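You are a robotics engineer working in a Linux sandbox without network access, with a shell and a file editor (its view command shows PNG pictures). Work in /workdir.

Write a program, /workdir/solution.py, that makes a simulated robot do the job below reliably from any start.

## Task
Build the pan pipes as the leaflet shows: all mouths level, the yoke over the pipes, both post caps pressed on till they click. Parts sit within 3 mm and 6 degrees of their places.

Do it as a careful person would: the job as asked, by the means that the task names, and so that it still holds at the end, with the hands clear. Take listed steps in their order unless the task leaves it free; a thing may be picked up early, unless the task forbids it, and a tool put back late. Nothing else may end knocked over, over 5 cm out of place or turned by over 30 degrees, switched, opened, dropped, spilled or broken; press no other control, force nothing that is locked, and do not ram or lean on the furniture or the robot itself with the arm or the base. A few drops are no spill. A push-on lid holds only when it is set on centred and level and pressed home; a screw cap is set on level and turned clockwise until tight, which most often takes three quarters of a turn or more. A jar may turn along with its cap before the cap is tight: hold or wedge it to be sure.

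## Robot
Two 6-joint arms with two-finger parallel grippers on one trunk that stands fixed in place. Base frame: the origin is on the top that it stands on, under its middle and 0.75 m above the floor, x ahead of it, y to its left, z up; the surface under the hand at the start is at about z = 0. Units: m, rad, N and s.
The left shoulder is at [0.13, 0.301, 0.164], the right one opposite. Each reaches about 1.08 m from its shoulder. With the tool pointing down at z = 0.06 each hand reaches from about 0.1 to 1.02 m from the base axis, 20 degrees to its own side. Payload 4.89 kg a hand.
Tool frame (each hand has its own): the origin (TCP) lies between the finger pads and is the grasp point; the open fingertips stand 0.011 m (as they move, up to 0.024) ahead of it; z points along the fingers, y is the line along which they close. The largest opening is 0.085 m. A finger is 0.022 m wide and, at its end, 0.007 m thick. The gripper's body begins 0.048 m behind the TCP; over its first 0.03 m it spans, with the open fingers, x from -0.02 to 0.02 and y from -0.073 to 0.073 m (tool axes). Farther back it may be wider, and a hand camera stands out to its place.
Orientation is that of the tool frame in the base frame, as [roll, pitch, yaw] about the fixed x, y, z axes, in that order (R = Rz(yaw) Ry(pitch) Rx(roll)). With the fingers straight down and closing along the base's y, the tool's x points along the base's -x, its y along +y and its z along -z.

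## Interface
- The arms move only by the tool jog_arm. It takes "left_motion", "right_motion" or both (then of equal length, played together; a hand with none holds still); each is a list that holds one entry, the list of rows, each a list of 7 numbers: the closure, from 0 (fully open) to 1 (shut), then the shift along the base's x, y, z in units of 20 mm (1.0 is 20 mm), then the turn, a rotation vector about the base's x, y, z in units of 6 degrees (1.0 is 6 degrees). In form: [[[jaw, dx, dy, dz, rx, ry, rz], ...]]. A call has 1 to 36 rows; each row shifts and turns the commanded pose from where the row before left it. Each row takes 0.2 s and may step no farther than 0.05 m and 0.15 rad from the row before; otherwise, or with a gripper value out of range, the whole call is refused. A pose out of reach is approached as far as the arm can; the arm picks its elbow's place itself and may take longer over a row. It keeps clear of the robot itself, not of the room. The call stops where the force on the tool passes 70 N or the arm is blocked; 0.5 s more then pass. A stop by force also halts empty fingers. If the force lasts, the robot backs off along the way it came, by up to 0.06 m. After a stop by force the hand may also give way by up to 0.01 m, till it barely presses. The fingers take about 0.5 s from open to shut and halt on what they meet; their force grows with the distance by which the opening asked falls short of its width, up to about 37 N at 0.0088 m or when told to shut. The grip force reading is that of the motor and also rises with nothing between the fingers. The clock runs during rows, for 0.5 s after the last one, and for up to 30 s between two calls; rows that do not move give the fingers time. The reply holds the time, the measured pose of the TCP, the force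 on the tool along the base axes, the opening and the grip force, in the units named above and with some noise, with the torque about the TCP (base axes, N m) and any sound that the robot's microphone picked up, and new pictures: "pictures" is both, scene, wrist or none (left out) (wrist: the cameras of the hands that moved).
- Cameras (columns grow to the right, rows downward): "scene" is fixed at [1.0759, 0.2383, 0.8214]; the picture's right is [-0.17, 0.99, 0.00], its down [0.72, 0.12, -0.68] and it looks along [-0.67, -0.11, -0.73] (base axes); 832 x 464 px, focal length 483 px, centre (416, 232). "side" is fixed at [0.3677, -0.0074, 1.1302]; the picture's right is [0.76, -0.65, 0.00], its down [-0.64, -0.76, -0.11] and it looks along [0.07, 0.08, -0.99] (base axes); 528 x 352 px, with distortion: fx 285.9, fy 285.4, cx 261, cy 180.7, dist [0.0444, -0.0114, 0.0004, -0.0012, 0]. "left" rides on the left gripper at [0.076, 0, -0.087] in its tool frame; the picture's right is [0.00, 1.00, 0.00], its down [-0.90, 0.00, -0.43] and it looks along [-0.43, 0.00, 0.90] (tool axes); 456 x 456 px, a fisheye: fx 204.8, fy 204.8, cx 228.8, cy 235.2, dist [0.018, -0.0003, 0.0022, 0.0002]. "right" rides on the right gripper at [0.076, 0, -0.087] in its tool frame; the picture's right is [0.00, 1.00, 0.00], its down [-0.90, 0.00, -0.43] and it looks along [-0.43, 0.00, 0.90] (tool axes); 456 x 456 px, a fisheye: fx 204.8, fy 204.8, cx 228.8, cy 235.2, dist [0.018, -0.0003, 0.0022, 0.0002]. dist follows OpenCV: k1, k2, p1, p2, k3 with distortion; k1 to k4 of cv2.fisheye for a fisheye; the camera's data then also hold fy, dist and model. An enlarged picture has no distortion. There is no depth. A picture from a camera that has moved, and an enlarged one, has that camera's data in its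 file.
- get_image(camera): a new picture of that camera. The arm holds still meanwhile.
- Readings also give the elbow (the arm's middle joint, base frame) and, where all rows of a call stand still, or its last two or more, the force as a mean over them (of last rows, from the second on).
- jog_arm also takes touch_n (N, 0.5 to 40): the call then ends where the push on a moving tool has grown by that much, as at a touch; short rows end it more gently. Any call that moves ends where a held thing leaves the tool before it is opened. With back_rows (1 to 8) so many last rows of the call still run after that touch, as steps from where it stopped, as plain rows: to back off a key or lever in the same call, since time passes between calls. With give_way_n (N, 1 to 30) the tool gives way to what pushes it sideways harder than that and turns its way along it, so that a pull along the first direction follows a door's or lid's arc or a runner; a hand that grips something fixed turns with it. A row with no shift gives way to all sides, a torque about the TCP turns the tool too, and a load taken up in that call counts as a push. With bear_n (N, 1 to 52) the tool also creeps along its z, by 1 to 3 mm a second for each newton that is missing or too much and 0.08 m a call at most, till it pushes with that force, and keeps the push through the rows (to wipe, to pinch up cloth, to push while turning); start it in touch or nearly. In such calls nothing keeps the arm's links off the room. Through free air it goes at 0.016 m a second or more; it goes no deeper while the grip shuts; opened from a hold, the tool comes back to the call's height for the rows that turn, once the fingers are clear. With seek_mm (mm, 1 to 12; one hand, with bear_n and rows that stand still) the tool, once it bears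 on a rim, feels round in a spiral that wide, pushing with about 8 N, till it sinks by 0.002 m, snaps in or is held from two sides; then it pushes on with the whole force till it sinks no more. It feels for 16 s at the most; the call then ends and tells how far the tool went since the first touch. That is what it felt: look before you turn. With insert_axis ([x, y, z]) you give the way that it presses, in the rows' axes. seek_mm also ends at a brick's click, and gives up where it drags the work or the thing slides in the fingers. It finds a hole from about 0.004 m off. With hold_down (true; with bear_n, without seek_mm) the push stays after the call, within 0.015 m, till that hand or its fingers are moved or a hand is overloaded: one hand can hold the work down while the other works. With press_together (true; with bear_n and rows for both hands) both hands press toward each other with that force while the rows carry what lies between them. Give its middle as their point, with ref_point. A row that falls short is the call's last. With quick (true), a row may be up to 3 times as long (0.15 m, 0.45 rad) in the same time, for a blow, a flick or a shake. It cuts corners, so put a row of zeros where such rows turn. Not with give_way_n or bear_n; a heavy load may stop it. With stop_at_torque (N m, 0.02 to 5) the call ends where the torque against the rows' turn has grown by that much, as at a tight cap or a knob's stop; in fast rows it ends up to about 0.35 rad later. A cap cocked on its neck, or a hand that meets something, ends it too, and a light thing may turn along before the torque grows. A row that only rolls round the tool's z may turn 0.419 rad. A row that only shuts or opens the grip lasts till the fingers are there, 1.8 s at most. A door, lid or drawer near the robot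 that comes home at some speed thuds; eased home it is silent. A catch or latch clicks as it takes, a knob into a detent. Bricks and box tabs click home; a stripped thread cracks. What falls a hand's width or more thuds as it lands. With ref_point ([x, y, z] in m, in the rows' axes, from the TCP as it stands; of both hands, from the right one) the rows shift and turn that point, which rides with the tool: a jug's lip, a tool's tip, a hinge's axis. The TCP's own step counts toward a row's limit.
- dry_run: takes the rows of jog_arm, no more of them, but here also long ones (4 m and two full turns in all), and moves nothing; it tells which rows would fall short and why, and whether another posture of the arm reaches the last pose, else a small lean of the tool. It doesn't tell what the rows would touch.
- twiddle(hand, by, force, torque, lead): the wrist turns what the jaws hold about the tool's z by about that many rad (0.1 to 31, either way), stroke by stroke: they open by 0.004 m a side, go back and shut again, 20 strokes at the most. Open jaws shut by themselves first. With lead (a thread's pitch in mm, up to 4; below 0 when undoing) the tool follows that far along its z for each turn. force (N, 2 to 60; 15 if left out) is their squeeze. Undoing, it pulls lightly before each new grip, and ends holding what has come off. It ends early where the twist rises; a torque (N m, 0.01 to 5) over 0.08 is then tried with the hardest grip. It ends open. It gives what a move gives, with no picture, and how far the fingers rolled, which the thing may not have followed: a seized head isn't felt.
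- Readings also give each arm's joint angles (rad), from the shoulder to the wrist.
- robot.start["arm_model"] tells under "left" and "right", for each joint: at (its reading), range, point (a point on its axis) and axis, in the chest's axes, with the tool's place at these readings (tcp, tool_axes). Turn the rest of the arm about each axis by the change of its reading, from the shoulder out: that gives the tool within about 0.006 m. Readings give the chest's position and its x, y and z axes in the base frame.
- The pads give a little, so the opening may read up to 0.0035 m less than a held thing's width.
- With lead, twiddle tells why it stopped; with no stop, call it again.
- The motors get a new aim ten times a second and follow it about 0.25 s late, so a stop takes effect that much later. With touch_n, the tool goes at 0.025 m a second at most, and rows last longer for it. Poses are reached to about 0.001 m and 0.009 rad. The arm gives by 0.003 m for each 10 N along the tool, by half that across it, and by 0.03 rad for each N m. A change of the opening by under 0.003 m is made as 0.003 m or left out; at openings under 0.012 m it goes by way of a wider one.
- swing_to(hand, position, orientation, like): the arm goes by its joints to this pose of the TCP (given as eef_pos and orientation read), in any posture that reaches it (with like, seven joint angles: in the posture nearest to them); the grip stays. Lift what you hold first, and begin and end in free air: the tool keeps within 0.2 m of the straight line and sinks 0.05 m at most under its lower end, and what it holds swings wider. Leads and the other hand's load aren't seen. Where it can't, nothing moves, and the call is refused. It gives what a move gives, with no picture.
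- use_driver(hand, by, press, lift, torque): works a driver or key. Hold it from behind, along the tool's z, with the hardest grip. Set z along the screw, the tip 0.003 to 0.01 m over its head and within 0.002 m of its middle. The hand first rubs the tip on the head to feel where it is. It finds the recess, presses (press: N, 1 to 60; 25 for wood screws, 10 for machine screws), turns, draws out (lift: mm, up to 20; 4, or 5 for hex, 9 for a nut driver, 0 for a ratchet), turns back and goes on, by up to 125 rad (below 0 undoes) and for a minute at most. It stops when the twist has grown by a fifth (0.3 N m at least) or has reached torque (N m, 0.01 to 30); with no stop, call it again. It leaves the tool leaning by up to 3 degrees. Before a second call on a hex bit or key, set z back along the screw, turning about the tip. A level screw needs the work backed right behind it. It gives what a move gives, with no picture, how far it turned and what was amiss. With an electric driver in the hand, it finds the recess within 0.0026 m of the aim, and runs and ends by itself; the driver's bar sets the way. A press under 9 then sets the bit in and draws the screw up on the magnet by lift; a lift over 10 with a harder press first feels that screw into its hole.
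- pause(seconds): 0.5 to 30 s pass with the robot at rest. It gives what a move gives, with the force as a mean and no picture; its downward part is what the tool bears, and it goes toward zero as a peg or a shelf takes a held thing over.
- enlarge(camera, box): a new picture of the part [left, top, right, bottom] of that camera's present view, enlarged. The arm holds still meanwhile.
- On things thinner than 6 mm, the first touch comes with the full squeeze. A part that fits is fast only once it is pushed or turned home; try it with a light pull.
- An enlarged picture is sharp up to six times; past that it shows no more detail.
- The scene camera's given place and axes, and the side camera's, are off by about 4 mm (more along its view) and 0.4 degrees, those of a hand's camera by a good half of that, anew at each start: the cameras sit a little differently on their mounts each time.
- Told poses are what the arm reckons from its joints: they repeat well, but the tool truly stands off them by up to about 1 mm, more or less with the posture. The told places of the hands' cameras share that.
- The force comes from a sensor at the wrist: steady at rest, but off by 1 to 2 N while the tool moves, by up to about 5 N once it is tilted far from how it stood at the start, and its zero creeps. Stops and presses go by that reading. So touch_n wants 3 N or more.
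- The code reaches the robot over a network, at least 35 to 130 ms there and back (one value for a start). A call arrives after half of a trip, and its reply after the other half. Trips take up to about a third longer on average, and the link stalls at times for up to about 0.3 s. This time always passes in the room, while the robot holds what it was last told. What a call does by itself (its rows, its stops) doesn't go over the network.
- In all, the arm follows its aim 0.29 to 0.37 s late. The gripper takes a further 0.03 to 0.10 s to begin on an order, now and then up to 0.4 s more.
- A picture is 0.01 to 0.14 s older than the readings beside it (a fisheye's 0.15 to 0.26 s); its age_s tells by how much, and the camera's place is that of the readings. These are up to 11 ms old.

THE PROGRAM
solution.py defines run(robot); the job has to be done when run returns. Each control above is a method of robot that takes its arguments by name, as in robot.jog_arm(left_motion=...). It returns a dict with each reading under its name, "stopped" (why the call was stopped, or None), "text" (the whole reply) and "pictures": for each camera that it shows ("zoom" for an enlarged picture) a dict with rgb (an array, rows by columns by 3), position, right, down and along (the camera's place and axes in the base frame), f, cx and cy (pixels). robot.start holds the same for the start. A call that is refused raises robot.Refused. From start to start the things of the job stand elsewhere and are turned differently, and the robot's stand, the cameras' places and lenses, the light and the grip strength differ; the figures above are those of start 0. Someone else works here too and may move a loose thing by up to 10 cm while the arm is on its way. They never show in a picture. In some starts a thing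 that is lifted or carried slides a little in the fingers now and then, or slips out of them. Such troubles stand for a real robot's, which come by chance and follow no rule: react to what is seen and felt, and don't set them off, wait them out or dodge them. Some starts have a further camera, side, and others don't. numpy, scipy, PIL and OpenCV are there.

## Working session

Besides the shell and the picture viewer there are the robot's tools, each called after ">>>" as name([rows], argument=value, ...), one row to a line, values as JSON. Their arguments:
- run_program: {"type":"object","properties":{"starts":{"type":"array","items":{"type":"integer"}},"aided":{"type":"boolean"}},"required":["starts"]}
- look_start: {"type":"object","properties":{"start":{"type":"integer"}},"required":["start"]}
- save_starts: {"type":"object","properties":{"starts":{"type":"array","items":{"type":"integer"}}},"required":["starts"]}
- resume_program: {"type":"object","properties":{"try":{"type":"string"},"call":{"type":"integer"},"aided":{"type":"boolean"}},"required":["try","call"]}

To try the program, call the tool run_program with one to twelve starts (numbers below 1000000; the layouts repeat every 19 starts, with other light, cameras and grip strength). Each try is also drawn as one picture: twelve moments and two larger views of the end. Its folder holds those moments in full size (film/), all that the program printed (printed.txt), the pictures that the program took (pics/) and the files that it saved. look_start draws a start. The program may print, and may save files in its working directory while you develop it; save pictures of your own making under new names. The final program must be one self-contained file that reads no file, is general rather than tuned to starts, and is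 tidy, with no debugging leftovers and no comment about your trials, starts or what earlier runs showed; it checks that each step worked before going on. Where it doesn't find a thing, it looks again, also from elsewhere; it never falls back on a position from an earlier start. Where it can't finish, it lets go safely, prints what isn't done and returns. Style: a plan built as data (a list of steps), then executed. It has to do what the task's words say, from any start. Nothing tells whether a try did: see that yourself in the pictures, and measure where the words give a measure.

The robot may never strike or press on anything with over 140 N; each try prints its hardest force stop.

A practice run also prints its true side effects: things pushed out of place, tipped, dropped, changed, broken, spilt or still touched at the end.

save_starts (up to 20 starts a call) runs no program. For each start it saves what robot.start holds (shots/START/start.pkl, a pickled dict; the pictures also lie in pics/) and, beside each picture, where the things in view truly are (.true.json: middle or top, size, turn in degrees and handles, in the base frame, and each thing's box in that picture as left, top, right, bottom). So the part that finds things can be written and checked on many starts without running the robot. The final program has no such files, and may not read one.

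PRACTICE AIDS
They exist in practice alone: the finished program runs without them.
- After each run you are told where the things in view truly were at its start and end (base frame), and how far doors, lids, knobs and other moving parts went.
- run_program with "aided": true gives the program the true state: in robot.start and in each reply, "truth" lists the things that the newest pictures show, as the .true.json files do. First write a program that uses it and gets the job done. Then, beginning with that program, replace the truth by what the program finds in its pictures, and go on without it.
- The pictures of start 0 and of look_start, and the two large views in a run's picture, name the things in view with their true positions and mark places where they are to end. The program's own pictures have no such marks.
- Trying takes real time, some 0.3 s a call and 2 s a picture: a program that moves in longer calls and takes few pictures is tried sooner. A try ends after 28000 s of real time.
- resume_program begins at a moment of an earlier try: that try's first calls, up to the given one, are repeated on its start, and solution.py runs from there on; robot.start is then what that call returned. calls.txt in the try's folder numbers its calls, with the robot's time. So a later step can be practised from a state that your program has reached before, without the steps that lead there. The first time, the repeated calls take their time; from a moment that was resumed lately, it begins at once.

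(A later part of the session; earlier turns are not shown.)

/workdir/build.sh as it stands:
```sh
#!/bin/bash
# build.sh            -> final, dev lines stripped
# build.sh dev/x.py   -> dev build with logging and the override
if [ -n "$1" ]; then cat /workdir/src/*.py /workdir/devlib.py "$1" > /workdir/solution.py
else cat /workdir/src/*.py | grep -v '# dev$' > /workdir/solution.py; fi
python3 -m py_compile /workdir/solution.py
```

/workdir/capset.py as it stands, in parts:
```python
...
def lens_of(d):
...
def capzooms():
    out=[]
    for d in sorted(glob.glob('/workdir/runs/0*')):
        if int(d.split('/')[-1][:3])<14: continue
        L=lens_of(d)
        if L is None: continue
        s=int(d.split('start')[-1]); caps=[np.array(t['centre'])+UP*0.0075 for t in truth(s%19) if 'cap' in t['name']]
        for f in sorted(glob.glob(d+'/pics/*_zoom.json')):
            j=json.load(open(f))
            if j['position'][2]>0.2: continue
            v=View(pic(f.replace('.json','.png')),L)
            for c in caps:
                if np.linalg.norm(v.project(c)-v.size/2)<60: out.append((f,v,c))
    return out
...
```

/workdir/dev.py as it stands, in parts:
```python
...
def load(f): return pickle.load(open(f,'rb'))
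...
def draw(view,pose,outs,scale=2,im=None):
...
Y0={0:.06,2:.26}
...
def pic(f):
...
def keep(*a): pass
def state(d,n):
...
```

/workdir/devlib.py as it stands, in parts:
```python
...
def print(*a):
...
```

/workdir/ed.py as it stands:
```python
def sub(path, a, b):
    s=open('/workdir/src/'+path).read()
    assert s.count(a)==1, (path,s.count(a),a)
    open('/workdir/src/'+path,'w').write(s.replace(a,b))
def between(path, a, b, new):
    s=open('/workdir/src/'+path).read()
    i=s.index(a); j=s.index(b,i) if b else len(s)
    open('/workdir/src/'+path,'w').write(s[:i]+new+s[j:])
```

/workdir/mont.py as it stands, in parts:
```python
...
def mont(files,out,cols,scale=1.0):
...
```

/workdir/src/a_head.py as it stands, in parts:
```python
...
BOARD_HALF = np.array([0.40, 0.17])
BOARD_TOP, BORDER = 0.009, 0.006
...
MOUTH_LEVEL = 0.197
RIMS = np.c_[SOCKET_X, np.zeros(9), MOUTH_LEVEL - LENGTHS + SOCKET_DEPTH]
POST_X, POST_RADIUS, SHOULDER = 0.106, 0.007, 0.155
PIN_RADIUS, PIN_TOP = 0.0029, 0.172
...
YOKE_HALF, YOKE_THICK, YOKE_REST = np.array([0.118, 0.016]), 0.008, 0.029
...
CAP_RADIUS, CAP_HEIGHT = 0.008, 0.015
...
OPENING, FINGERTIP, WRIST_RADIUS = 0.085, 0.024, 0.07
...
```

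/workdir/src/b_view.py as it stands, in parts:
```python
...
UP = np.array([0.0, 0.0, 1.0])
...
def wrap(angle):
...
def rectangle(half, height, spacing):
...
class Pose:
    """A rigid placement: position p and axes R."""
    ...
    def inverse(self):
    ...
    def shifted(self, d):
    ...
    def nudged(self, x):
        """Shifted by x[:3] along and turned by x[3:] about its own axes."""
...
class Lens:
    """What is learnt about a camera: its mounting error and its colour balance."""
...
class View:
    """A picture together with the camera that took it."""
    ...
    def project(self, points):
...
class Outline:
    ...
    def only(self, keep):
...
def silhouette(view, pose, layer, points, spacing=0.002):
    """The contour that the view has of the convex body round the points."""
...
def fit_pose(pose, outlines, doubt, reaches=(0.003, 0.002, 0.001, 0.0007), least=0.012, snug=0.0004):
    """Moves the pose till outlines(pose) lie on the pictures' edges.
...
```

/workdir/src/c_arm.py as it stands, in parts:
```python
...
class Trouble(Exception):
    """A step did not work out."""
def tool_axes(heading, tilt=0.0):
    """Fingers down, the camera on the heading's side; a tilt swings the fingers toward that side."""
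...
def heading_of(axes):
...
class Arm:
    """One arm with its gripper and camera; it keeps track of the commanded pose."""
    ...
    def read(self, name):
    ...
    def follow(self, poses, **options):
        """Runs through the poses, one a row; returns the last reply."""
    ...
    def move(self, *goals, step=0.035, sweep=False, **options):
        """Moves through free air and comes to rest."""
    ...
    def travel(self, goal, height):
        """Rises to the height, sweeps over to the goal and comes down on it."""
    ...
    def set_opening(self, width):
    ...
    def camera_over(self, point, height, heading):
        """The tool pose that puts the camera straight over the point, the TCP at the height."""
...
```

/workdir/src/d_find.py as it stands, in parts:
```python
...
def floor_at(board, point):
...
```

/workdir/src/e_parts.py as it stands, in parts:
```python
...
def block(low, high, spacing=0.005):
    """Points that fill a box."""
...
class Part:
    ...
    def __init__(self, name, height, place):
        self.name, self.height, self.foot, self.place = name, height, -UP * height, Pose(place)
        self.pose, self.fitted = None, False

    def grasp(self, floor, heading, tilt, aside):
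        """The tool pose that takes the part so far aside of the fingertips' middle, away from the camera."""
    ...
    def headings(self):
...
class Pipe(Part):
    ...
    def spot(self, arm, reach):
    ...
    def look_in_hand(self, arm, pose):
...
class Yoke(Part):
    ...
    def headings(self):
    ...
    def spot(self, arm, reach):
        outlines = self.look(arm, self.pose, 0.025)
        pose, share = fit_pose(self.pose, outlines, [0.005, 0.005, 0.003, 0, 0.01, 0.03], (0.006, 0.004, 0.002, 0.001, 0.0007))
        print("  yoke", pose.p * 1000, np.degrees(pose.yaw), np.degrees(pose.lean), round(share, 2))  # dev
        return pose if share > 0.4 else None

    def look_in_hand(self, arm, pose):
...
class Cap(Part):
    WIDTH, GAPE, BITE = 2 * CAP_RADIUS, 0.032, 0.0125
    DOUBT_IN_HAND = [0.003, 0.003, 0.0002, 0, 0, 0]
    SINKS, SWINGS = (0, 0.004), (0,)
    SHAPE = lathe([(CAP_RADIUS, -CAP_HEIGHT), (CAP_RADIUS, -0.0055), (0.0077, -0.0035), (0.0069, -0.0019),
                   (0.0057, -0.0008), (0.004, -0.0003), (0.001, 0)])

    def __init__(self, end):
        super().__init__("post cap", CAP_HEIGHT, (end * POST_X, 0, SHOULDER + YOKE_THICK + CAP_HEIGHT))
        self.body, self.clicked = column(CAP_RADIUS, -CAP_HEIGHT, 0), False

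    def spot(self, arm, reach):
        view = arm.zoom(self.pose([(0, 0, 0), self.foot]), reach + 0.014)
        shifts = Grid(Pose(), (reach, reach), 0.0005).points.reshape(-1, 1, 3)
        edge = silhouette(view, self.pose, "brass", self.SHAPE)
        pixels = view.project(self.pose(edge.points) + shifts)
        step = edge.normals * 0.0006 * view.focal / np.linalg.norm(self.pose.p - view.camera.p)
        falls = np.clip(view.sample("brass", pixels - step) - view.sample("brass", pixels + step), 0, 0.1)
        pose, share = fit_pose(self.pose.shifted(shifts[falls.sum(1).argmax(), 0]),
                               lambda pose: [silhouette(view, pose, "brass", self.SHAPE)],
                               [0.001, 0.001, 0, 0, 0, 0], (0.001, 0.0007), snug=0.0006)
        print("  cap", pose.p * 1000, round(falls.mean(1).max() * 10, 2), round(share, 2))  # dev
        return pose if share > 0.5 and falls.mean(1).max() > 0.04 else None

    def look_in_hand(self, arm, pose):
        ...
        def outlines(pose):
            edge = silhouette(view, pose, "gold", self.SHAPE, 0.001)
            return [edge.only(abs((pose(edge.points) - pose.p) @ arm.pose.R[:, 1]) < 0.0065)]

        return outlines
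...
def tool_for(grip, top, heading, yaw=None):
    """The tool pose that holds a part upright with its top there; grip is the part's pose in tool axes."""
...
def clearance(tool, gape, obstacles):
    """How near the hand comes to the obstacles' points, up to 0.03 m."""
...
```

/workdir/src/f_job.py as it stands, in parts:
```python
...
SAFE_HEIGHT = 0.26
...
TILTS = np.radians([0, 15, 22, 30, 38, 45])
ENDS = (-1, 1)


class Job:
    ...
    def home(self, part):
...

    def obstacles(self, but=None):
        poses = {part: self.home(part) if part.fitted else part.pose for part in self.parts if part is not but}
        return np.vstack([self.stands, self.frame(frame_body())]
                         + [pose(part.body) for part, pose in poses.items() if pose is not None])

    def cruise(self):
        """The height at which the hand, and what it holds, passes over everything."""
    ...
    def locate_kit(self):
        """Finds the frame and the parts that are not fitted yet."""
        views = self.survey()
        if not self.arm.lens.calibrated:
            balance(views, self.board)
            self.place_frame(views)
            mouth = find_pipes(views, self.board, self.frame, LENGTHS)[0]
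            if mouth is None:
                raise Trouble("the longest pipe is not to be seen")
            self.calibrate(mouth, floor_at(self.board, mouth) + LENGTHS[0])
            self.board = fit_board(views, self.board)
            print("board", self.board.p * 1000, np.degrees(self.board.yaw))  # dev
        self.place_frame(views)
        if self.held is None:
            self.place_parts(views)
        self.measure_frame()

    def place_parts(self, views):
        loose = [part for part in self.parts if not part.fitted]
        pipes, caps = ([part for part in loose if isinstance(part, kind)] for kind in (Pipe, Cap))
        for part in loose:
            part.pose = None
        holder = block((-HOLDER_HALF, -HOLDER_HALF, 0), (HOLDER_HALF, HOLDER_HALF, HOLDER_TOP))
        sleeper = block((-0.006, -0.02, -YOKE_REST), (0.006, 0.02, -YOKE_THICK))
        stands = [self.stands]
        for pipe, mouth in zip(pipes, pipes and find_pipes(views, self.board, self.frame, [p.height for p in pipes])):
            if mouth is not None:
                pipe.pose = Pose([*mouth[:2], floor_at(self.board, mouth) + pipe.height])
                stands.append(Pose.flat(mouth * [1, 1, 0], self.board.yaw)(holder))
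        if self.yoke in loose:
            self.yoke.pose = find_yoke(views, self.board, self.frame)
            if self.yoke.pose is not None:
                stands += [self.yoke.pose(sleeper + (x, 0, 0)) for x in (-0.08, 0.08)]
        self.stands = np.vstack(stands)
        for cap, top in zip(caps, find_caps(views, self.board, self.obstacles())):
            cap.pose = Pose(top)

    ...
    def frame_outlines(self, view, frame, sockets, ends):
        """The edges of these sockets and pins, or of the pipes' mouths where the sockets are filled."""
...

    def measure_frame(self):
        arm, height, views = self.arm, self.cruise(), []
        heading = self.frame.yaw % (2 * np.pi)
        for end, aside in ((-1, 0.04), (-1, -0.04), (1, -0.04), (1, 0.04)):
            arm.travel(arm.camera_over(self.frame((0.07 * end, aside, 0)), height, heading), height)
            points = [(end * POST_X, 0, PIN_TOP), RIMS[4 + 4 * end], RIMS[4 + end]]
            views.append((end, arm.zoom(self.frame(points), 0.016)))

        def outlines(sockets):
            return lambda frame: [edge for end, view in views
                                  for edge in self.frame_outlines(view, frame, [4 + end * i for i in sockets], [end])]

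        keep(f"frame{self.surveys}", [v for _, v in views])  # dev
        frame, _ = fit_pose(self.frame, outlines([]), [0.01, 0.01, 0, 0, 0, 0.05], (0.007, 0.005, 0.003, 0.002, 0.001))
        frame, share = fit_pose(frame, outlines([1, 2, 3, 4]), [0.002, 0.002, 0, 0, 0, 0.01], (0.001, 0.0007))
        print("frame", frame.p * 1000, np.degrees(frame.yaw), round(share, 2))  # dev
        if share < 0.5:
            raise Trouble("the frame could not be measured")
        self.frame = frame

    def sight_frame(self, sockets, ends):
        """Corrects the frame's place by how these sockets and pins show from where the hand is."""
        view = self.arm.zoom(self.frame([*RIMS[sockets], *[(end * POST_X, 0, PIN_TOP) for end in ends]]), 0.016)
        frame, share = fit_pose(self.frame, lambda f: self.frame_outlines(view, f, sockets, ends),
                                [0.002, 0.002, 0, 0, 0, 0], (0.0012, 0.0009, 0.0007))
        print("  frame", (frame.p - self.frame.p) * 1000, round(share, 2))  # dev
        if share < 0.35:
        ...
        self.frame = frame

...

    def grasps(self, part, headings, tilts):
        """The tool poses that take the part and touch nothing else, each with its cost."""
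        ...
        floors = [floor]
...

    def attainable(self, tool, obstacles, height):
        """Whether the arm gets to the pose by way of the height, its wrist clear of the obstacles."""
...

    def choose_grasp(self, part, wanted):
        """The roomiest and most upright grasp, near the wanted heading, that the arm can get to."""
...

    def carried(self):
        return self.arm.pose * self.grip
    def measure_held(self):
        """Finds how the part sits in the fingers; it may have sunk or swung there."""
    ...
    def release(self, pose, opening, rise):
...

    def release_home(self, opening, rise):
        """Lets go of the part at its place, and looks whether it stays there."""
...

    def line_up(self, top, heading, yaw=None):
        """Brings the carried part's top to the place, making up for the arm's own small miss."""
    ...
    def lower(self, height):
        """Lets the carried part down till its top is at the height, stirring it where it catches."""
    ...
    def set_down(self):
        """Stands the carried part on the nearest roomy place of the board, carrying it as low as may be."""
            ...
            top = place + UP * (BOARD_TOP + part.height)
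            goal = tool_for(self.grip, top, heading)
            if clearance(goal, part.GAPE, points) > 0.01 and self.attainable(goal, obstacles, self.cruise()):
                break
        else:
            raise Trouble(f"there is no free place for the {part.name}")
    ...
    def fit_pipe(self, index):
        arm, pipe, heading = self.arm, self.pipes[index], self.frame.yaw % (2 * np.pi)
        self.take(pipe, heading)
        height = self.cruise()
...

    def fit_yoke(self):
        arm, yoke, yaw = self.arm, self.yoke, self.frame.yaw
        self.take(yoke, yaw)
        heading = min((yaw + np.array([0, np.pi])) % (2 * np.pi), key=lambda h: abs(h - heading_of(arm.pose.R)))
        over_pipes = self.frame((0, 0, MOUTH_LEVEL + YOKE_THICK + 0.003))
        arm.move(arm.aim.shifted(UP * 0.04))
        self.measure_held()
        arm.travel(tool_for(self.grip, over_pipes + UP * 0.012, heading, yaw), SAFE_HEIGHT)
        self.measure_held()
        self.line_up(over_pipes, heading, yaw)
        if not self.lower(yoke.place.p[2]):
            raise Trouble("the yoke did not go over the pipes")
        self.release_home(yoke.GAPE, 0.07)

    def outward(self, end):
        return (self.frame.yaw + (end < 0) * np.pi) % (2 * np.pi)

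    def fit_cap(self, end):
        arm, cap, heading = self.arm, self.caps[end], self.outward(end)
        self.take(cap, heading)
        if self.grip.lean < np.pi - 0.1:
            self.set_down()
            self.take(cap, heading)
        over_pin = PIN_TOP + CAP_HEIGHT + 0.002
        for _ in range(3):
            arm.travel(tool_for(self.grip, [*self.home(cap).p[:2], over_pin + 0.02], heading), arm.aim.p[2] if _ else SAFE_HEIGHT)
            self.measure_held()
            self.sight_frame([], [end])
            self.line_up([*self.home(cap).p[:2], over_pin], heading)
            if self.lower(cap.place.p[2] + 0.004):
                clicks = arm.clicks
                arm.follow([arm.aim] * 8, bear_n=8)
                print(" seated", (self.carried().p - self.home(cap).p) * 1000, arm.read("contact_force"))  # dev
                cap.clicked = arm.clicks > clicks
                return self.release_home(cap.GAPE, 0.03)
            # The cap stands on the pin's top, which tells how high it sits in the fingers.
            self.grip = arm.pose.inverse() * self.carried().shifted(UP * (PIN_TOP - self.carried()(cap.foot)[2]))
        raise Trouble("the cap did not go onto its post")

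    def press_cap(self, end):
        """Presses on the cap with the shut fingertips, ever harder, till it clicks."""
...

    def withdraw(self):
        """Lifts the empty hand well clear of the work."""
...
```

View /workdir/v/a.png

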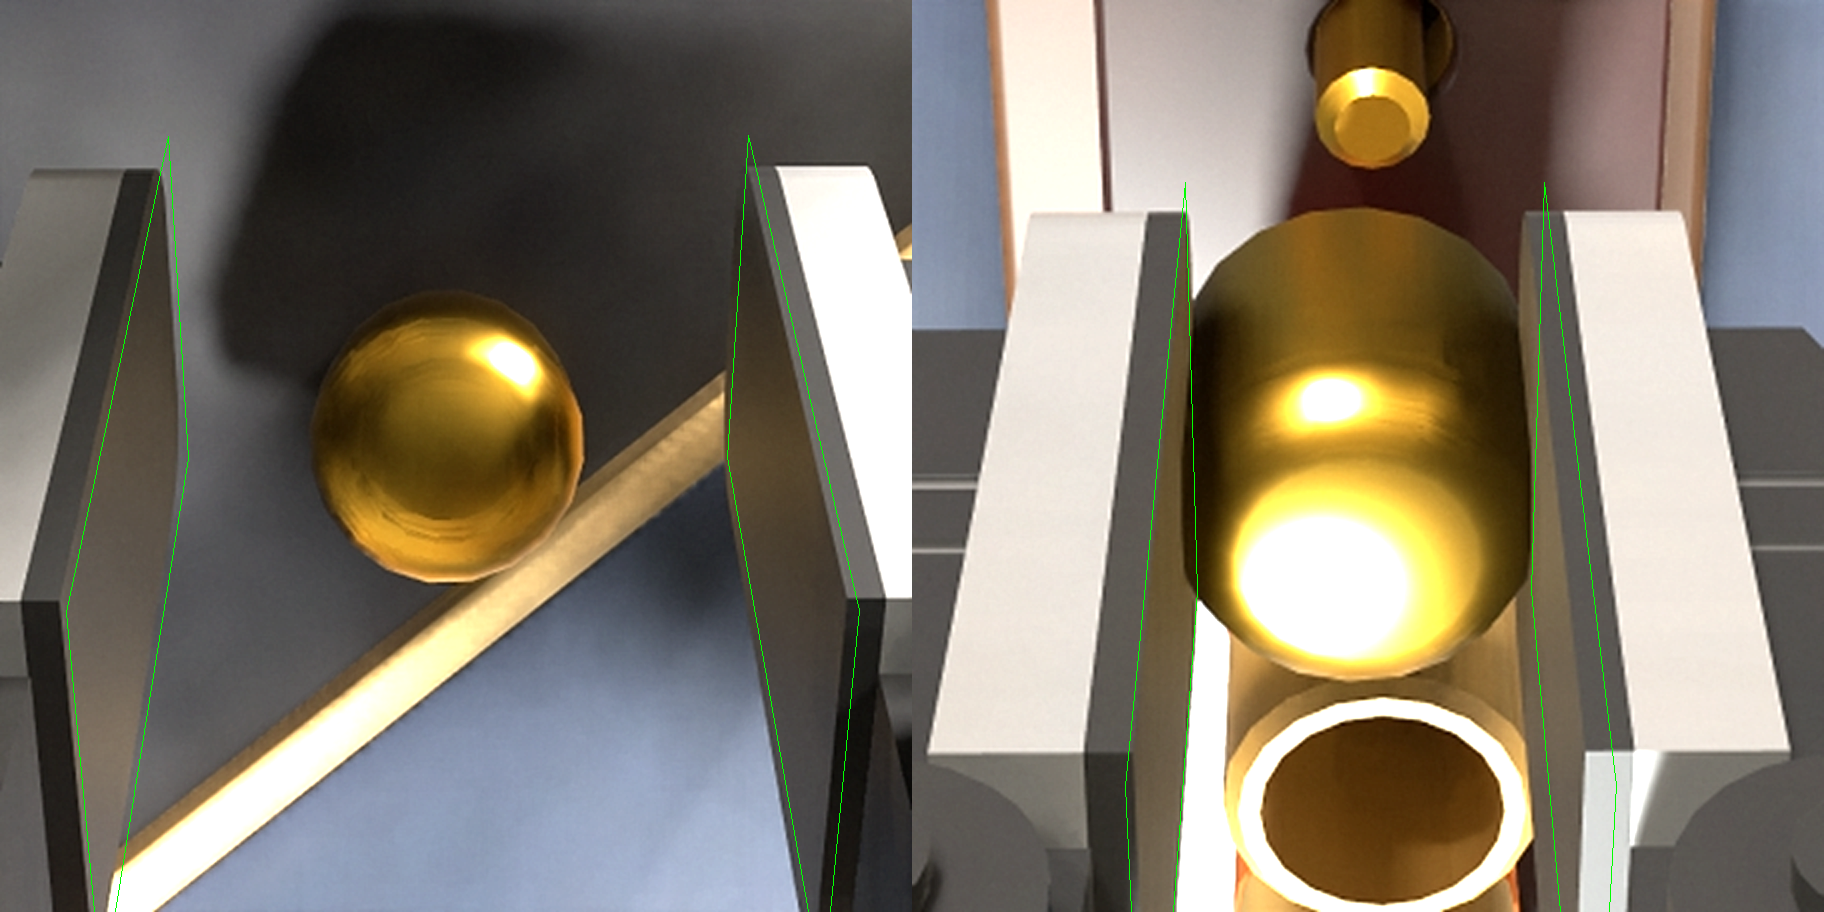

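```bash
cd /workdir && cp -r src src_ctx3 && python3 - <<'EOF'
from ed import *
# ---- cap in hand
sub('e_parts.py','''    DOUBT_IN_HAND = [0.003, 0.003, 0.0002, 0, 0, 0]
    SINKS, SWINGS = (0, 0.004), (0,)''','''    DOUBT_IN_HAND = [0.0007, 0.0007, 0.002, 0, 0, 0]
    SINKS, SWINGS = (0,), (0,)''')
sub('e_parts.py','''            edge = silhouette(view, pose, "gold", self.SHAPE, 0.001)
            return [edge.only(abs((pose(edge.points) - pose.p) @ arm.pose.R[:, 1]) < 0.0065)]
''','''            edge = silhouette(view, pose, "brass", self.SHAPE, 0.0005)
            between_pads = abs((pose(edge.points) - pose.p) @ arm.pose.R[:, 1]) < 0.0065
            return [edge.only(between_pads & (edge.points[:, 2] < 0.001 - CAP_HEIGHT))]
''')
sub('e_parts.py','''        pose, share = fit_pose(self.pose, outlines, [0.005, 0.005, 0.003, 0, 0.01, 0.03], (0.006, 0.004, 0.002, 0.001, 0.0007))
''','''        reaches = [r for r in (0.006, 0.004, 0.002, 0.001, 0.0007) if r < reach / 2]
        pose, share = fit_pose(self.pose, outlines, [0.005, 0.005, 0.003, 0, 0.01, 0.03], reaches)
''')
# ---- sleepers
sub('f_job.py','''sleeper = block((-0.006, -0.02, -YOKE_REST), (0.006, 0.02, -YOKE_THICK))''','''sleeper = block((-0.006, -0.022, -YOKE_REST), (0.006, 0.022, -YOKE_THICK))''')
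sub('f_job.py','''for x in (-0.08, 0.08)]''','''for x in (-0.095, 0.095)]''')
# ---- frame
between('f_job.py','''    def measure_frame(self):''','''    def sight_frame(''','''    def measure_frame(self):
        arm, height, views = self.arm, self.cruise(), []
        heading = self.frame.yaw % (2 * np.pi)
        marks = np.array([pipe.place.p if pipe.fitted else rim for pipe, rim in zip(self.pipes, RIMS)])
        for end, aside in ((-1, 0.04), (-1, -0.04), (1, -0.04), (1, 0.04)):
            arm.travel(arm.camera_over(self.frame((0.07 * end, aside, 0)), height, heading), height)
            points = [(end * POST_X, 0, PIN_TOP), *marks[[4 + end * i for i in (1, 2, 3, 4)]]]
            views.append((end, arm.zoom(self.frame(points), 0.016)))

        def outlines(sockets):
            return lambda frame: [edge for end, view in views for edge in self.frame_outlines(
                view, frame, [i for i in sockets if end * (i - 4) > 0], [end])]

        keep(f"frame{self.surveys}", [v for _, v in views])  # dev
        filled = [i for i, pipe in enumerate(self.pipes) if pipe.fitted]
        frame, _ = fit_pose(self.frame, outlines(filled), [0.01, 0.01, 0, 0, 0, 0.05], (0.007, 0.005, 0.003, 0.002, 0.001))
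        frame, share = fit_pose(frame, outlines(range(9)), [0.002, 0.002, 0, 0, 0, 0.01], (0.001, 0.0007), snug=0.0006)
        print("frame", frame.p * 1000, np.degrees(frame.yaw), round(share, 2))  # dev
        if share < 0.5:
            raise Trouble("the frame could not be measured")
        self.frame = frame

''')
# ---- grasping
between('f_job.py','''    def grasps(self, part''','''    def attainable(''','''    def grasps(self, part, headings, tilts, floor):
        """The tool poses round the part that stay above the floor and touch nothing else, each with its cost."""
        obstacles = self.obstacles(part)
        if floor == 0:
            rims = [rectangle(BOARD_HALF - inset, BOARD_TOP, 0.003) for inset in np.arange(0, 0.05, 0.003)]
            obstacles = np.vstack([obstacles, self.board(np.vstack([rectangle(BOARD_HALF, 0.004, 0.003), *rims]))])
        obstacles = obstacles[np.linalg.norm((obstacles - part.pose.p)[:, :2], axis=1) < 0.25]
        for heading, tilt in itertools.product(headings, tilts):
            asides = (0.005, 0.007, 0.009) if tilt else (0, 0.003, -0.003, 0.006, -0.006)
            for rank, aside in enumerate([0.011] if floor == SKIM else asides):
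                tool = part.grasp(floor, heading, tilt, aside)
                room = clearance(tool, part.GAPE, obstacles)
                if room > 0.0005:
                    yield 0.5 * (tilt > 0) + tilt + 0.05 * rank + 0.001 / room, heading, tilt, tool
                if room > 0.01:
                    break

''')
between('f_job.py','''    def choose_grasp(''','''    def carried(self)''','''    def spot(self, part, reach):
        """Corrects the part's pose by a close look; returns how far it was off."""
        seen = part.spot(self.arm, reach)
        if seen is None:
            raise Trouble(f"the {part.name} is not where it was")
        moved, part.pose = np.linalg.norm(seen.p - part.pose.p), seen
        return moved

    def straddle(self, part, wanted, floor):
        """Brings the open fingers round the part, as upright and as near the wanted heading as may be.

        Returns False, without a move, where the arm can't get there.
        """
        arm, obstacles = self.arm, cKDTree(self.obstacles(part))
        options = self.grasps(part, part.headings(), TILTS, floor)
        for _, heading, tilt, goal in sorted(options, key=lambda o: o[0] + 0.1 * abs(wrap(o[1] - wanted))):
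            if self.attainable(goal, obstacles, SAFE_HEIGHT):
                break
        else:
            return False
        print(" grasp", part.name, round(np.degrees(heading)), round(np.degrees(tilt)), round(_, 2), floor * 1000)  # dev
        arm.jaw = 1 - part.GAPE / OPENING
        arm.travel(goal.shifted(UP * (part.BITE + 0.02)), SAFE_HEIGHT)
        self.spot(part, 0.02)
        options = list(self.grasps(part, [min(part.headings(), key=lambda h: abs(wrap(h - heading)))], [tilt], floor))
        if not options:
            raise Trouble(f"there is no room to take the {part.name}")
        goal = min(options, key=lambda option: option[0])[-1]
        arm.move(goal.shifted(UP * (part.BITE + 0.004)))
        arm.move(goal, touch_n=8)
        if self.spot(part, 0.005) > 0.003:
            raise Trouble(f"the {part.name} has moved")
        return True

    def slide_clear(self, part):
        """Pushes a part that leaves no room for a finger beside the board's edge away from that edge."""
        arm = self.arm
        inward = arm.base - part.pose.p
        if floor_at(self.board, part.pose.p) or not self.straddle(part, np.arctan2(inward[1], inward[0]), SKIM):
            raise Trouble(f"the {part.name} is out of reach")
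        way = max((arm.aim.R[:, 1] * (sign, sign, 0) for sign in (-1, 1)),
                  key=lambda way: (abs(self.board.inverse()(part.pose.p + 0.01 * way)[:2]) - BOARD_HALF).max())
        arm.move(arm.aim.shifted(way * (SLIDE + (part.GAPE - part.WIDTH) / 2)), step=0.004, touch_n=8)
        part.pose = part.pose.shifted(way * SLIDE)
        arm.move(arm.aim.shifted(-way * 0.005), arm.aim.shifted(UP * 0.03 - way * 0.005))
        self.spot(part, 0.02)

    def take(self, part, wanted):
        arm = self.arm
        if self.held is part:
            return
        if part.pose is None:
            raise Trouble(f"the {part.name} is not to be seen")
        if not self.straddle(part, wanted, floor_at(self.board, part.pose.p)):
            self.slide_clear(part)
            if not self.straddle(part, wanted, 0.0):
                raise Trouble(f"the {part.name} is out of reach")
        arm.set_opening(0)
        print(" width", arm.width, arm.read("grip_force"), arm.read("contact_force"))  # dev
        if abs(arm.width - part.WIDTH) > 0.004:
            raise Trouble(f"the {part.name} is not in the fingers")
        arm.holding, self.held, self.grip = True, part, arm.pose.inverse() * part.pose

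''')
between('f_job.py','''    def release_home(''','''    def line_up(''','''    def confirm(self, part):
        """Looks whether the part sits in its place; else it counts as loose and lost from sight."""
        part.pose = self.home(part)
        part.fitted = part.spot(self.arm, 0.006) is not None
        part.pose = None
        return part.fitted

    def release_home(self, opening, rise):
        part = self.held
        self.release(self.home(part), opening, rise)
        part.released = True
        if not self.confirm(part):
            raise Trouble(f"the {part.name} does not sit in its place")

    def look_again(self, part):
        """Looks once more, from above, for a part that was let go at its place."""
        arm, height = self.arm, self.cruise()
        arm.travel(arm.camera_over(self.home(part).p - 0.05 * self.frame.R[:, 0], height, self.frame.yaw % (2 * np.pi)), height)
        part.released = self.confirm(part)

''')
sub('e_parts.py','''        self.pose, self.fitted = None, False
''','''        self.pose, self.released, self.fitted = None, False, False
''')
sub('f_job.py','''        if self.held is None:
            self.place_parts(views)
        self.measure_frame()
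''','''        self.measure_frame()
        if self.held is None:
            for part in self.parts:
                if part.released and not part.fitted:
                    self.look_again(part)
            self.place_parts(views)
''')
sub('f_job.py','''ENDS = (-1, 1)
''','''ENDS = (-1, 1)
SKIM, SLIDE = BOARD_TOP - 0.0015, 0.032
''')
# ---- set down
sub('f_job.py','''            goal = tool_for(self.grip, top, heading)
            if clearance(goal, part.GAPE, points) > 0.01 and self.attainable(goal, obstacles, self.cruise()):
                break
''','''            goal, upright = tool_for(self.grip, top, heading), Pose(top + UP * (FINGERTIP - part.BITE), tool_axes(heading))
            if all(clearance(tool, part.GAPE, points) > 0.01 and self.attainable(tool, obstacles, self.cruise())
                   for tool in (goal, upright)):
                break
''')
# ---- building
sub('f_job.py','''        arm, pipe, heading = self.arm, self.pipes[index], self.frame.yaw % (2 * np.pi)
''','''        arm, pipe, heading = self.arm, self.pipes[index], self.outward(1)
        if pipe.fitted:
            return
''')
between('f_job.py','''    def fit_yoke(self):''','''    def withdraw(''','''    def fit_yoke(self):
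        arm, yoke = self.arm, self.yoke
        if yoke.fitted:
            return
        self.take(yoke, self.outward(1))
        end = min(ENDS, key=lambda end: abs(self.outward(end) - heading_of(arm.pose.R)))
        heading, over_pipes = self.outward(end), np.array([0, 0, MOUTH_LEVEL + YOKE_THICK + 0.003])
        arm.move(arm.aim.shifted(UP * 0.04))
        self.measure_held()
        beside = np.array([0, 0.035 * np.sign(self.frame.inverse()(arm.pose.p)[1]), 0.012])
        arm.travel(tool_for(self.grip, self.frame(over_pipes + beside), heading, self.frame.yaw), SAFE_HEIGHT)
        self.sight_frame([], [end])
        arm.move(tool_for(self.grip, self.frame(over_pipes + UP * 0.012), heading, self.frame.yaw))
        self.measure_held()
        self.line_up(self.frame(over_pipes), heading, self.frame.yaw)
        if not self.lower(yoke.place.p[2]):
            raise Trouble("the yoke did not go over the pipes")
        self.release_home(yoke.GAPE, 0.07)

    def fit_cap(self, end):
        arm, cap, heading = self.arm, self.caps[end], self.outward(end)
        if cap.fitted:
            return
        self.take(cap, heading)
        if self.grip.lean < np.pi - 0.1:
            self.set_down()
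            self.take(cap, heading)
        over_pin, clicks = PIN_TOP + CAP_HEIGHT + 0.002, arm.clicks
        for height in (SAFE_HEIGHT, 0, 0):
            arm.travel(tool_for(self.grip, [*self.home(cap).p[:2], over_pin + 0.02], heading), max(height, arm.aim.p[2]))
            self.measure_held()
            self.sight_frame([], [end])
            self.line_up([*self.home(cap).p[:2], over_pin], heading)
            if self.lower(cap.place.p[2] + 0.003):
                arm.follow([arm.aim] * 8, bear_n=8, insert_axis=[0, 0, -1])
                print(" seated", (self.carried().p - self.home(cap).p) * 1000, arm.read("contact_force"))  # dev
                cap.clicked = arm.clicks > clicks
                return self.release_home(cap.GAPE, 0.03)
            # The cap stands on the pin's top, which tells how high it sits in the fingers.
            self.grip = arm.pose.inverse() * self.carried().shifted(UP * (PIN_TOP - self.carried()(cap.foot)[2]))
            arm.move(arm.aim.shifted(UP * 0.01))
        raise Trouble("the cap did not go onto its post")

    def press_cap(self, end):
        """Presses on the cap with the shut fingertips, ever harder, till it clicks or has sunk by the click's way."""
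        arm, cap = self.arm, self.caps[end]
        self.fit_cap(end)
        if cap.clicked:
            return
        above = Pose(self.home(cap).p + UP * (FINGERTIP + 0.03), tool_axes(self.outward(end)))
        arm.jaw, clicks, heights = 1.0, arm.clicks, []
        arm.travel(above, SAFE_HEIGHT)
        arm.move(above.shifted(-UP * 0.022))
        for force in (10, 25, 38, 52, 10):
            arm.follow([arm.aim] * 8, bear_n=force)
            heights.append(arm.pose.p[2])
            print(" press", force, (arm.pose.p - UP * FINGERTIP - self.home(cap).p) * 1000, arm.read("contact_force"))  # dev
            if arm.clicks > clicks:
                break
        cap.clicked = arm.clicks > clicks or heights[0] - heights[-1] > 0.0009
        arm.move(above)
        arm.set_opening(cap.GAPE)
        if not (self.confirm(cap) and cap.clicked):
            raise Trouble("the cap did not click")

''')
sub('f_job.py','''    def obstacles(self, but=None):''','''    def outward(self, end):
        """The heading from the frame's middle toward that end."""
        return (self.frame.yaw + (end < 0) * np.pi) % (2 * np.pi)

    def obstacles(self, but=None):''')
sub('f_job.py','''        arm, height, views = self.arm, self.cruise(), []
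        heading = self.frame.yaw % (2 * np.pi)
''','''        arm, height, heading, views = self.arm, self.cruise(), self.outward(1), []
''')
sub('f_job.py','''height, self.frame.yaw % (2 * np.pi)), height)''','''height, self.outward(1)), height)''')
EOF
cat > /tmp/x.py <<'EOF'
exec(open('/workdir/capset.py').read().split("if __name__")[0])
ims=[]
for d in sorted(glob.glob('/workdir/runs/0*')):
    if int(d.split('/')[-1][:3])<16: continue
    for f in sorted(glob.glob(d+'/held*.pkl')):
        pics,p,R,err,gain,name=load(f)
        if 'cap' not in name: continue
        L=Lens(); L.error=err; L.gain=gain; v=View(list(pics.values())[0],L)
        class A:
            pose=v.told*Arm.MOUNT.inverse()
            def zoom(s,*a,**k): return v
        n=f.split('held')[-1][:-4]
        import re
        line=[l for l in open(d+'/log.txt') if l.startswith(f' held {n} ')][0]
        ch=np.array([float(x) for x in re.search(r'\[(.*?)\]',line).group(1).split()])/1000
        exp=Pose(p,R)*Pose(ch).inverse()
        cap=Cap(1); outs=cap.look_in_hand(A(),exp); res=[]
        for s in (0,.003,.005):
            fit,share=fit_pose(exp.shifted(UP*s),outs,cap.DOUBT_IN_HAND,(0.005,0.003,0.002,0.001,0.0007))
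            res.append(((A.pose.R.T@(fit.p-exp.p)*1000).round(1),round(share,2)))
        print(f[14:],*res)
        fit,share=fit_pose(exp,outs,cap.DOUBT_IN_HAND,(0.005,0.003,0.002,0.001,0.0007))
        ims.append(cv2.resize(draw(v,fit,outs(fit),1),(250,250),interpolation=cv2.INTER_AREA))
mont(ims,'/workdir/v/a.png',6)
EOF
python3 /tmp/x.py
```

```text
016_start0/held21.pkl (array([ 0.2, -0.1,  1.6]), np.float64(1.0)) (array([ 0.7, -0.1,  0.7]), np.float64(1.0)) (array([ 1. , -0.1,  0.2]), np.float64(1.0))
016_start0/held22.pkl (array([ 1. , -1.7,  4.2]), np.float64(0.79)) (array([ 1.4, -1.6,  3.3]), np.float64(0.79)) (array([ 1.1, -2. ,  0.3]), np.float64(0.72))
016_start0/held23.pkl (array([ 0.1, -0.4,  0.8]), np.float64(1.0)) (array([ 0.6, -0.4, -0. ]), np.float64(1.0)) (array([ 0.9, -0.4, -0.5]), np.float64(1.0))
016_start0/held24.pkl (array([-0.1,  0.2, -0.3]), np.float64(1.0)) (array([ 0.3,  0.2, -1.1]), np.float64(1.0)) (array([ 0.6,  0.2, -1.7]), np.float64(1.0))
017_start21/held21.pkl (array([-0.1, -0.1,  0.7]), np.float64(1.0)) (array([ 0.4, -0.1, -0.1]), np.float64(1.0)) (array([ 0.7, -0.1, -0.6]), np.float64(1.0))
017_start21/held22.pkl (array([ 0.1, -0.2,  0.9]), np.float64(1.0)) (array([ 0.6, -0.2,  0.2]), np.float64(1.0)) (array([ 0.9, -0.2, -0.4]), np.float64(1.0))
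017_start22/held21.pkl (array([-0. , -0.6,  0.3]), np.float64(1.0)) (array([ 0.4, -0.6, -0.4]), np.float64(1.0)) (array([ 0.7, -0.6, -1. ]), np.float64(1.0))
017_start22/held22.pkl (array([ 0.1, -0.2,  0.6]), np.float64(1.0)) (array([ 0.5, -0.2, -0.2]), np.float64(1.0)) (array([ 0.8, -0.2, -0.7]), np.float64(1.0))
017_start23/held21.pkl (array([0. , 0.3, 0.7]), np.float64(1.0)) (array([ 0.5,  0.3, -0.2]), np.float64(1.0)) (array([ 0.8,  0.3, -0.7]), np.float64(1.0))
017_start23/held22.pkl (array([ 0.2, -0.3,  1. ]), np.float64(1.0)) (array([ 0.7, -0.3,  0.2]), np.float64(1.0)) (array([ 1. , -0.3, -0.4]), np.float64(1.0))
022_start29/held21.pkl (array([ 0. , -0.1,  0.8]), np.float64(1.0)) (array([ 0.5, -0.1, -0. ]), np.float64(1.0)) (array([ 0.8, -0.1, -0.6]), np.float64(1.0))
022_start29/held22.pkl (array([0.2, 0.7, 0.9]), np.float64(1.0)) (array([0.7, 0.7, 0.1]), np.float64(1.0)) (array([ 1. ,  0.7, -0.4]), np.float64(1.0))
022_start29/held23.pkl (array([ 2.6,  0.4, 10.4]), np.float64(1.0)) (array([3.1, 0.4, 9.5]), np.float64(1.0)) (array([2.8, 0.9, 6.2]), np.float64(0.14))
022_start31/held23.pkl (array([ 0. , -0. ,  0.9]), np.float64(1.0)) (array([ 0.5, -0.1,  0.2]), np.float64(1.0)) (array([ 0.8, -0.1, -0.3]), np.float64(1.0))
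022_start32/held21.pkl (array([0.1, 0.5, 1.1]), np.float64(1.0)) (array([0.5, 0.5, 0.4]), np.float64(1.0)) (array([ 0.8,  0.5, -0.1]), np.float64(1.0))
022_start32/held22.pkl (array([-0.1,  0.1, -0.1]), np.float64(0.53)) (array([ 0.9,  0.1, -1.4]), np.float64(0.67)) (array([ 1.5,  0.2, -2.7]), np.float64(0.53))
022_start32/held23.pkl (array([ 0.1, -0.3,  0.7]), np.float64(1.0)) (array([ 0.6, -0.3, -0. ]), np.float64(1.0)) (array([ 0.9, -0.3, -0.5]), np.float64(1.0))
022_start33/held21.pkl (array([-0.1,  0.5,  0.3]), np.float64(1.0)) (array([ 0.3,  0.5, -0.5]), np.float64(1.0)) (array([ 0.6,  0.5, -1. ]), np.float64(1.0))
022_start33/held22.pkl (array([0.1, 0.5, 0.8]), np.float64(1.0)) (array([0.5, 0.5, 0. ]), np.float64(1.0)) (array([ 0.8,  0.5, -0.5]), np.float64(1.0))
022_start37/held21.pkl (array([ 0.1, -0.1,  1.1]), np.float64(1.0)) (array([ 0.5, -0.1,  0.4]), np.float64(1.0)) (array([ 0.8, -0.1, -0.2]), np.float64(1.0))
022_start37/held22.pkl (array([0.4, 0.4, 1.7]), np.float64(1.0)) (array([0.8, 0.4, 1. ]), np.float64(1.0)) (array([1.1, 0.4, 0.5]), np.float64(1.0))
022_start37/held23.pkl (array([ 2.7, -0.4, 11.8]), np.float64(1.0)) (array([2.1, 0.2, 6. ]), np.float64(0.12)) (array([ 1.7, -0.8,  2.5]), np.float64(0.05))
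022_start39/held23.pkl (array([ 0. , -0.2,  1. ]), np.float64(1.0)) (array([ 0.5, -0.2,  0.1]), np.float64(1.0)) (array([ 0.8, -0.2, -0.4]), np.float64(1.0))
```

```bash
cd /workdir && python3 - <<'EOF'
from ed import *
sub('f_job.py','''heading), max(height, arm.aim.p[2]))''','''heading), height)''')
EOF
cat > /tmp/x.py <<'EOF'
exec(open('/workdir/capset.py').read().split("if __name__")[0])
import io,contextlib
class A:
    def __init__(s,v): s.v=v; s.pose=v.told*Arm.MOUNT.inverse()
    def zoom(s,*a,**k): return s.v
for d in sorted(glob.glob('/workdir/runs/022*')):
    L=lens_of(d); s=int(d.split('start')[-1]); y0=Y0[s%19]
    for f in sorted(glob.glob(d+'/pics/*_zoom.json'))[70:]:
        j=json.load(open(f))
        if j['position'][2]<0.25: continue
        v=View(pic(f.replace('.json','.png')),L); tool=A(v).pose
        for e in (-1,1):
            c=np.array([.36,y0-e*.106,.178])
            if np.linalg.norm(v.project(c)-v.size/2)<80 and np.linalg.norm((tool.p-c)[:2])<.03 and tool.p[2]>.215:
                cap=Cap(e); cap.pose=Pose(c); b=io.StringIO()
                with contextlib.redirect_stdout(b): r=cap.spot(A(v),.006)
                print(f[14:],e,round(tool.p[2]*1000),None if r is None else (r.p-c)*1000,b.getvalue().split()[-2:])
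for d,n,k in (('022_start31',14,3),('022_start31',14,4),('022_start39',14,3),('022_start39',14,4),('022_start37',14,4),('022_start39',11,2),('022_start39',2,1)):
    job=state(d,n); L=job.arm.lens
    try: V=[View(p,L) for p in load(f'/workdir/runs/{d}/frame{k}.pkl')]
    except Exception as e: print(e); continue
    it=iter(V); job.arm.travel=lambda *a:None; job.arm.zoom=lambda *a:next(it)
    job.frame=job.frame.nudged(np.array([.003,-.003,0,0,0,.02]))
    try: job.measure_frame()
    except Trouble as t: print(t)
EOF
python3 /tmp/x.py
```

```text
022_start29/pics/257_zoom.json 1 222 None ['0.33', '0.77']
022_start29/pics/306_zoom.json -1 220 None ['0.3', '0.61']
022_start29/pics/316_zoom.json -1 220 [ 0.46 -1.03  0.  ] ['0.81', '0.8']
022_start29/pics/347_zoom.json 1 221 None ['0.33', '0.89']
022_start29/pics/355_zoom.json 1 227 None ['0.37', '0.75']
022_start29/pics/383_zoom.json 1 222 None ['0.36', '0.67']
022_start29/pics/392_zoom.json 1 219 [0.46 3.82 0.  ] ['0.5', '0.64']
022_start31/pics/264_zoom.json 1 222 None ['0.32', '0.52']
022_start31/pics/361_zoom.json -1 221 None ['0.29', '0.34']
022_start31/pics/371_zoom.json -1 220 [ 0.22 -0.47  0.  ] ['0.8', '0.83']
022_start32/pics/261_zoom.json 1 221 None ['0.34', '0.52']
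022_start32/pics/311_zoom.json -1 222 None ['0.27', '0.44']
022_start32/pics/320_zoom.json -1 220 [ 0.01 -1.22  0.  ] ['0.8', '0.81']
022_start32/pics/351_zoom.json 1 224 None ['0.43', '0.5']
022_start32/pics/359_zoom.json 1 222 [ 0.25 -0.36  0.  ] ['0.89', '0.89']
022_start32/pics/388_zoom.json 1 222 [ 0.04 -0.35  0.  ] ['0.84', '0.84']
022_start32/pics/395_zoom.json 1 221 None ['0.33', '0.48']
022_start32/pics/405_zoom.json 1 219 [-0.27 -0.52  0.  ] ['0.83', '0.86']
022_start33/pics/252_zoom.json 1 222 None ['0.41', '0.42']
022_start33/pics/286_zoom.json -1 220 None ['0.29', '0.36']
022_start33/pics/293_zoom.json -1 220 [0.1  0.09 0.  ] ['0.81', '0.86']
022_start33/pics/311_zoom.json 1 219 None ['0.31', '0.42']
022_start33/pics/320_zoom.json 1 219 [0.8  1.21 0.  ] ['0.85', '0.88']
022_start37/pics/258_zoom.json 1 222 None ['0.31', '0.42']
022_start37/pics/341_zoom.json -1 221 None ['0.25', '0.23']
022_start37/pics/350_zoom.json -1 220 [ 0.38 -1.15  0.  ] ['0.81', '0.78']
022_start37/pics/367_zoom.json 1 219 None ['0.3', '0.33']
022_start37/pics/374_zoom.json 1 227 None ['0.3', '0.25']
022_start37/pics/403_zoom.json 1 222 None ['0.3', '0.25']
022_start37/pics/411_zoom.json 1 221 [0.33 6.77 0.  ] ['0.58', '0.59']
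022_start39/pics/270_zoom.json 1 222 None ['0.33', '0.44']
022_start39/pics/369_zoom.json -1 221 None ['0.31', '0.48']
022_start39/pics/377_zoom.json -1 220 [ 0.58 -0.51  0.  ] ['0.8', '0.83']
frame [360.32 310.03   0.  ] -89.96731979961952 0.92
frame [360.35 310.07   0.  ] -89.98739541058461 0.92
frame [360.39 309.64   0.  ] -90.33755373554843 0.96
frame [360.39 309.74   0.  ] -90.27403219133988 0.94
frame [359.9  109.49   0.  ] -90.12797311357426 0.83
frame [360.1 309.5   0. ] -90.23179141748024 0.89
frame [359.84 309.6    0.  ] -90.07235788827471 0.91
```

```bash
cd /workdir && sed -i 's/falls.mean(1).max() > 0.04/falls.mean(1).max() > 0.065/' src/e_parts.py && ./build.sh dev/t2.py
```

```text
(no output)
```

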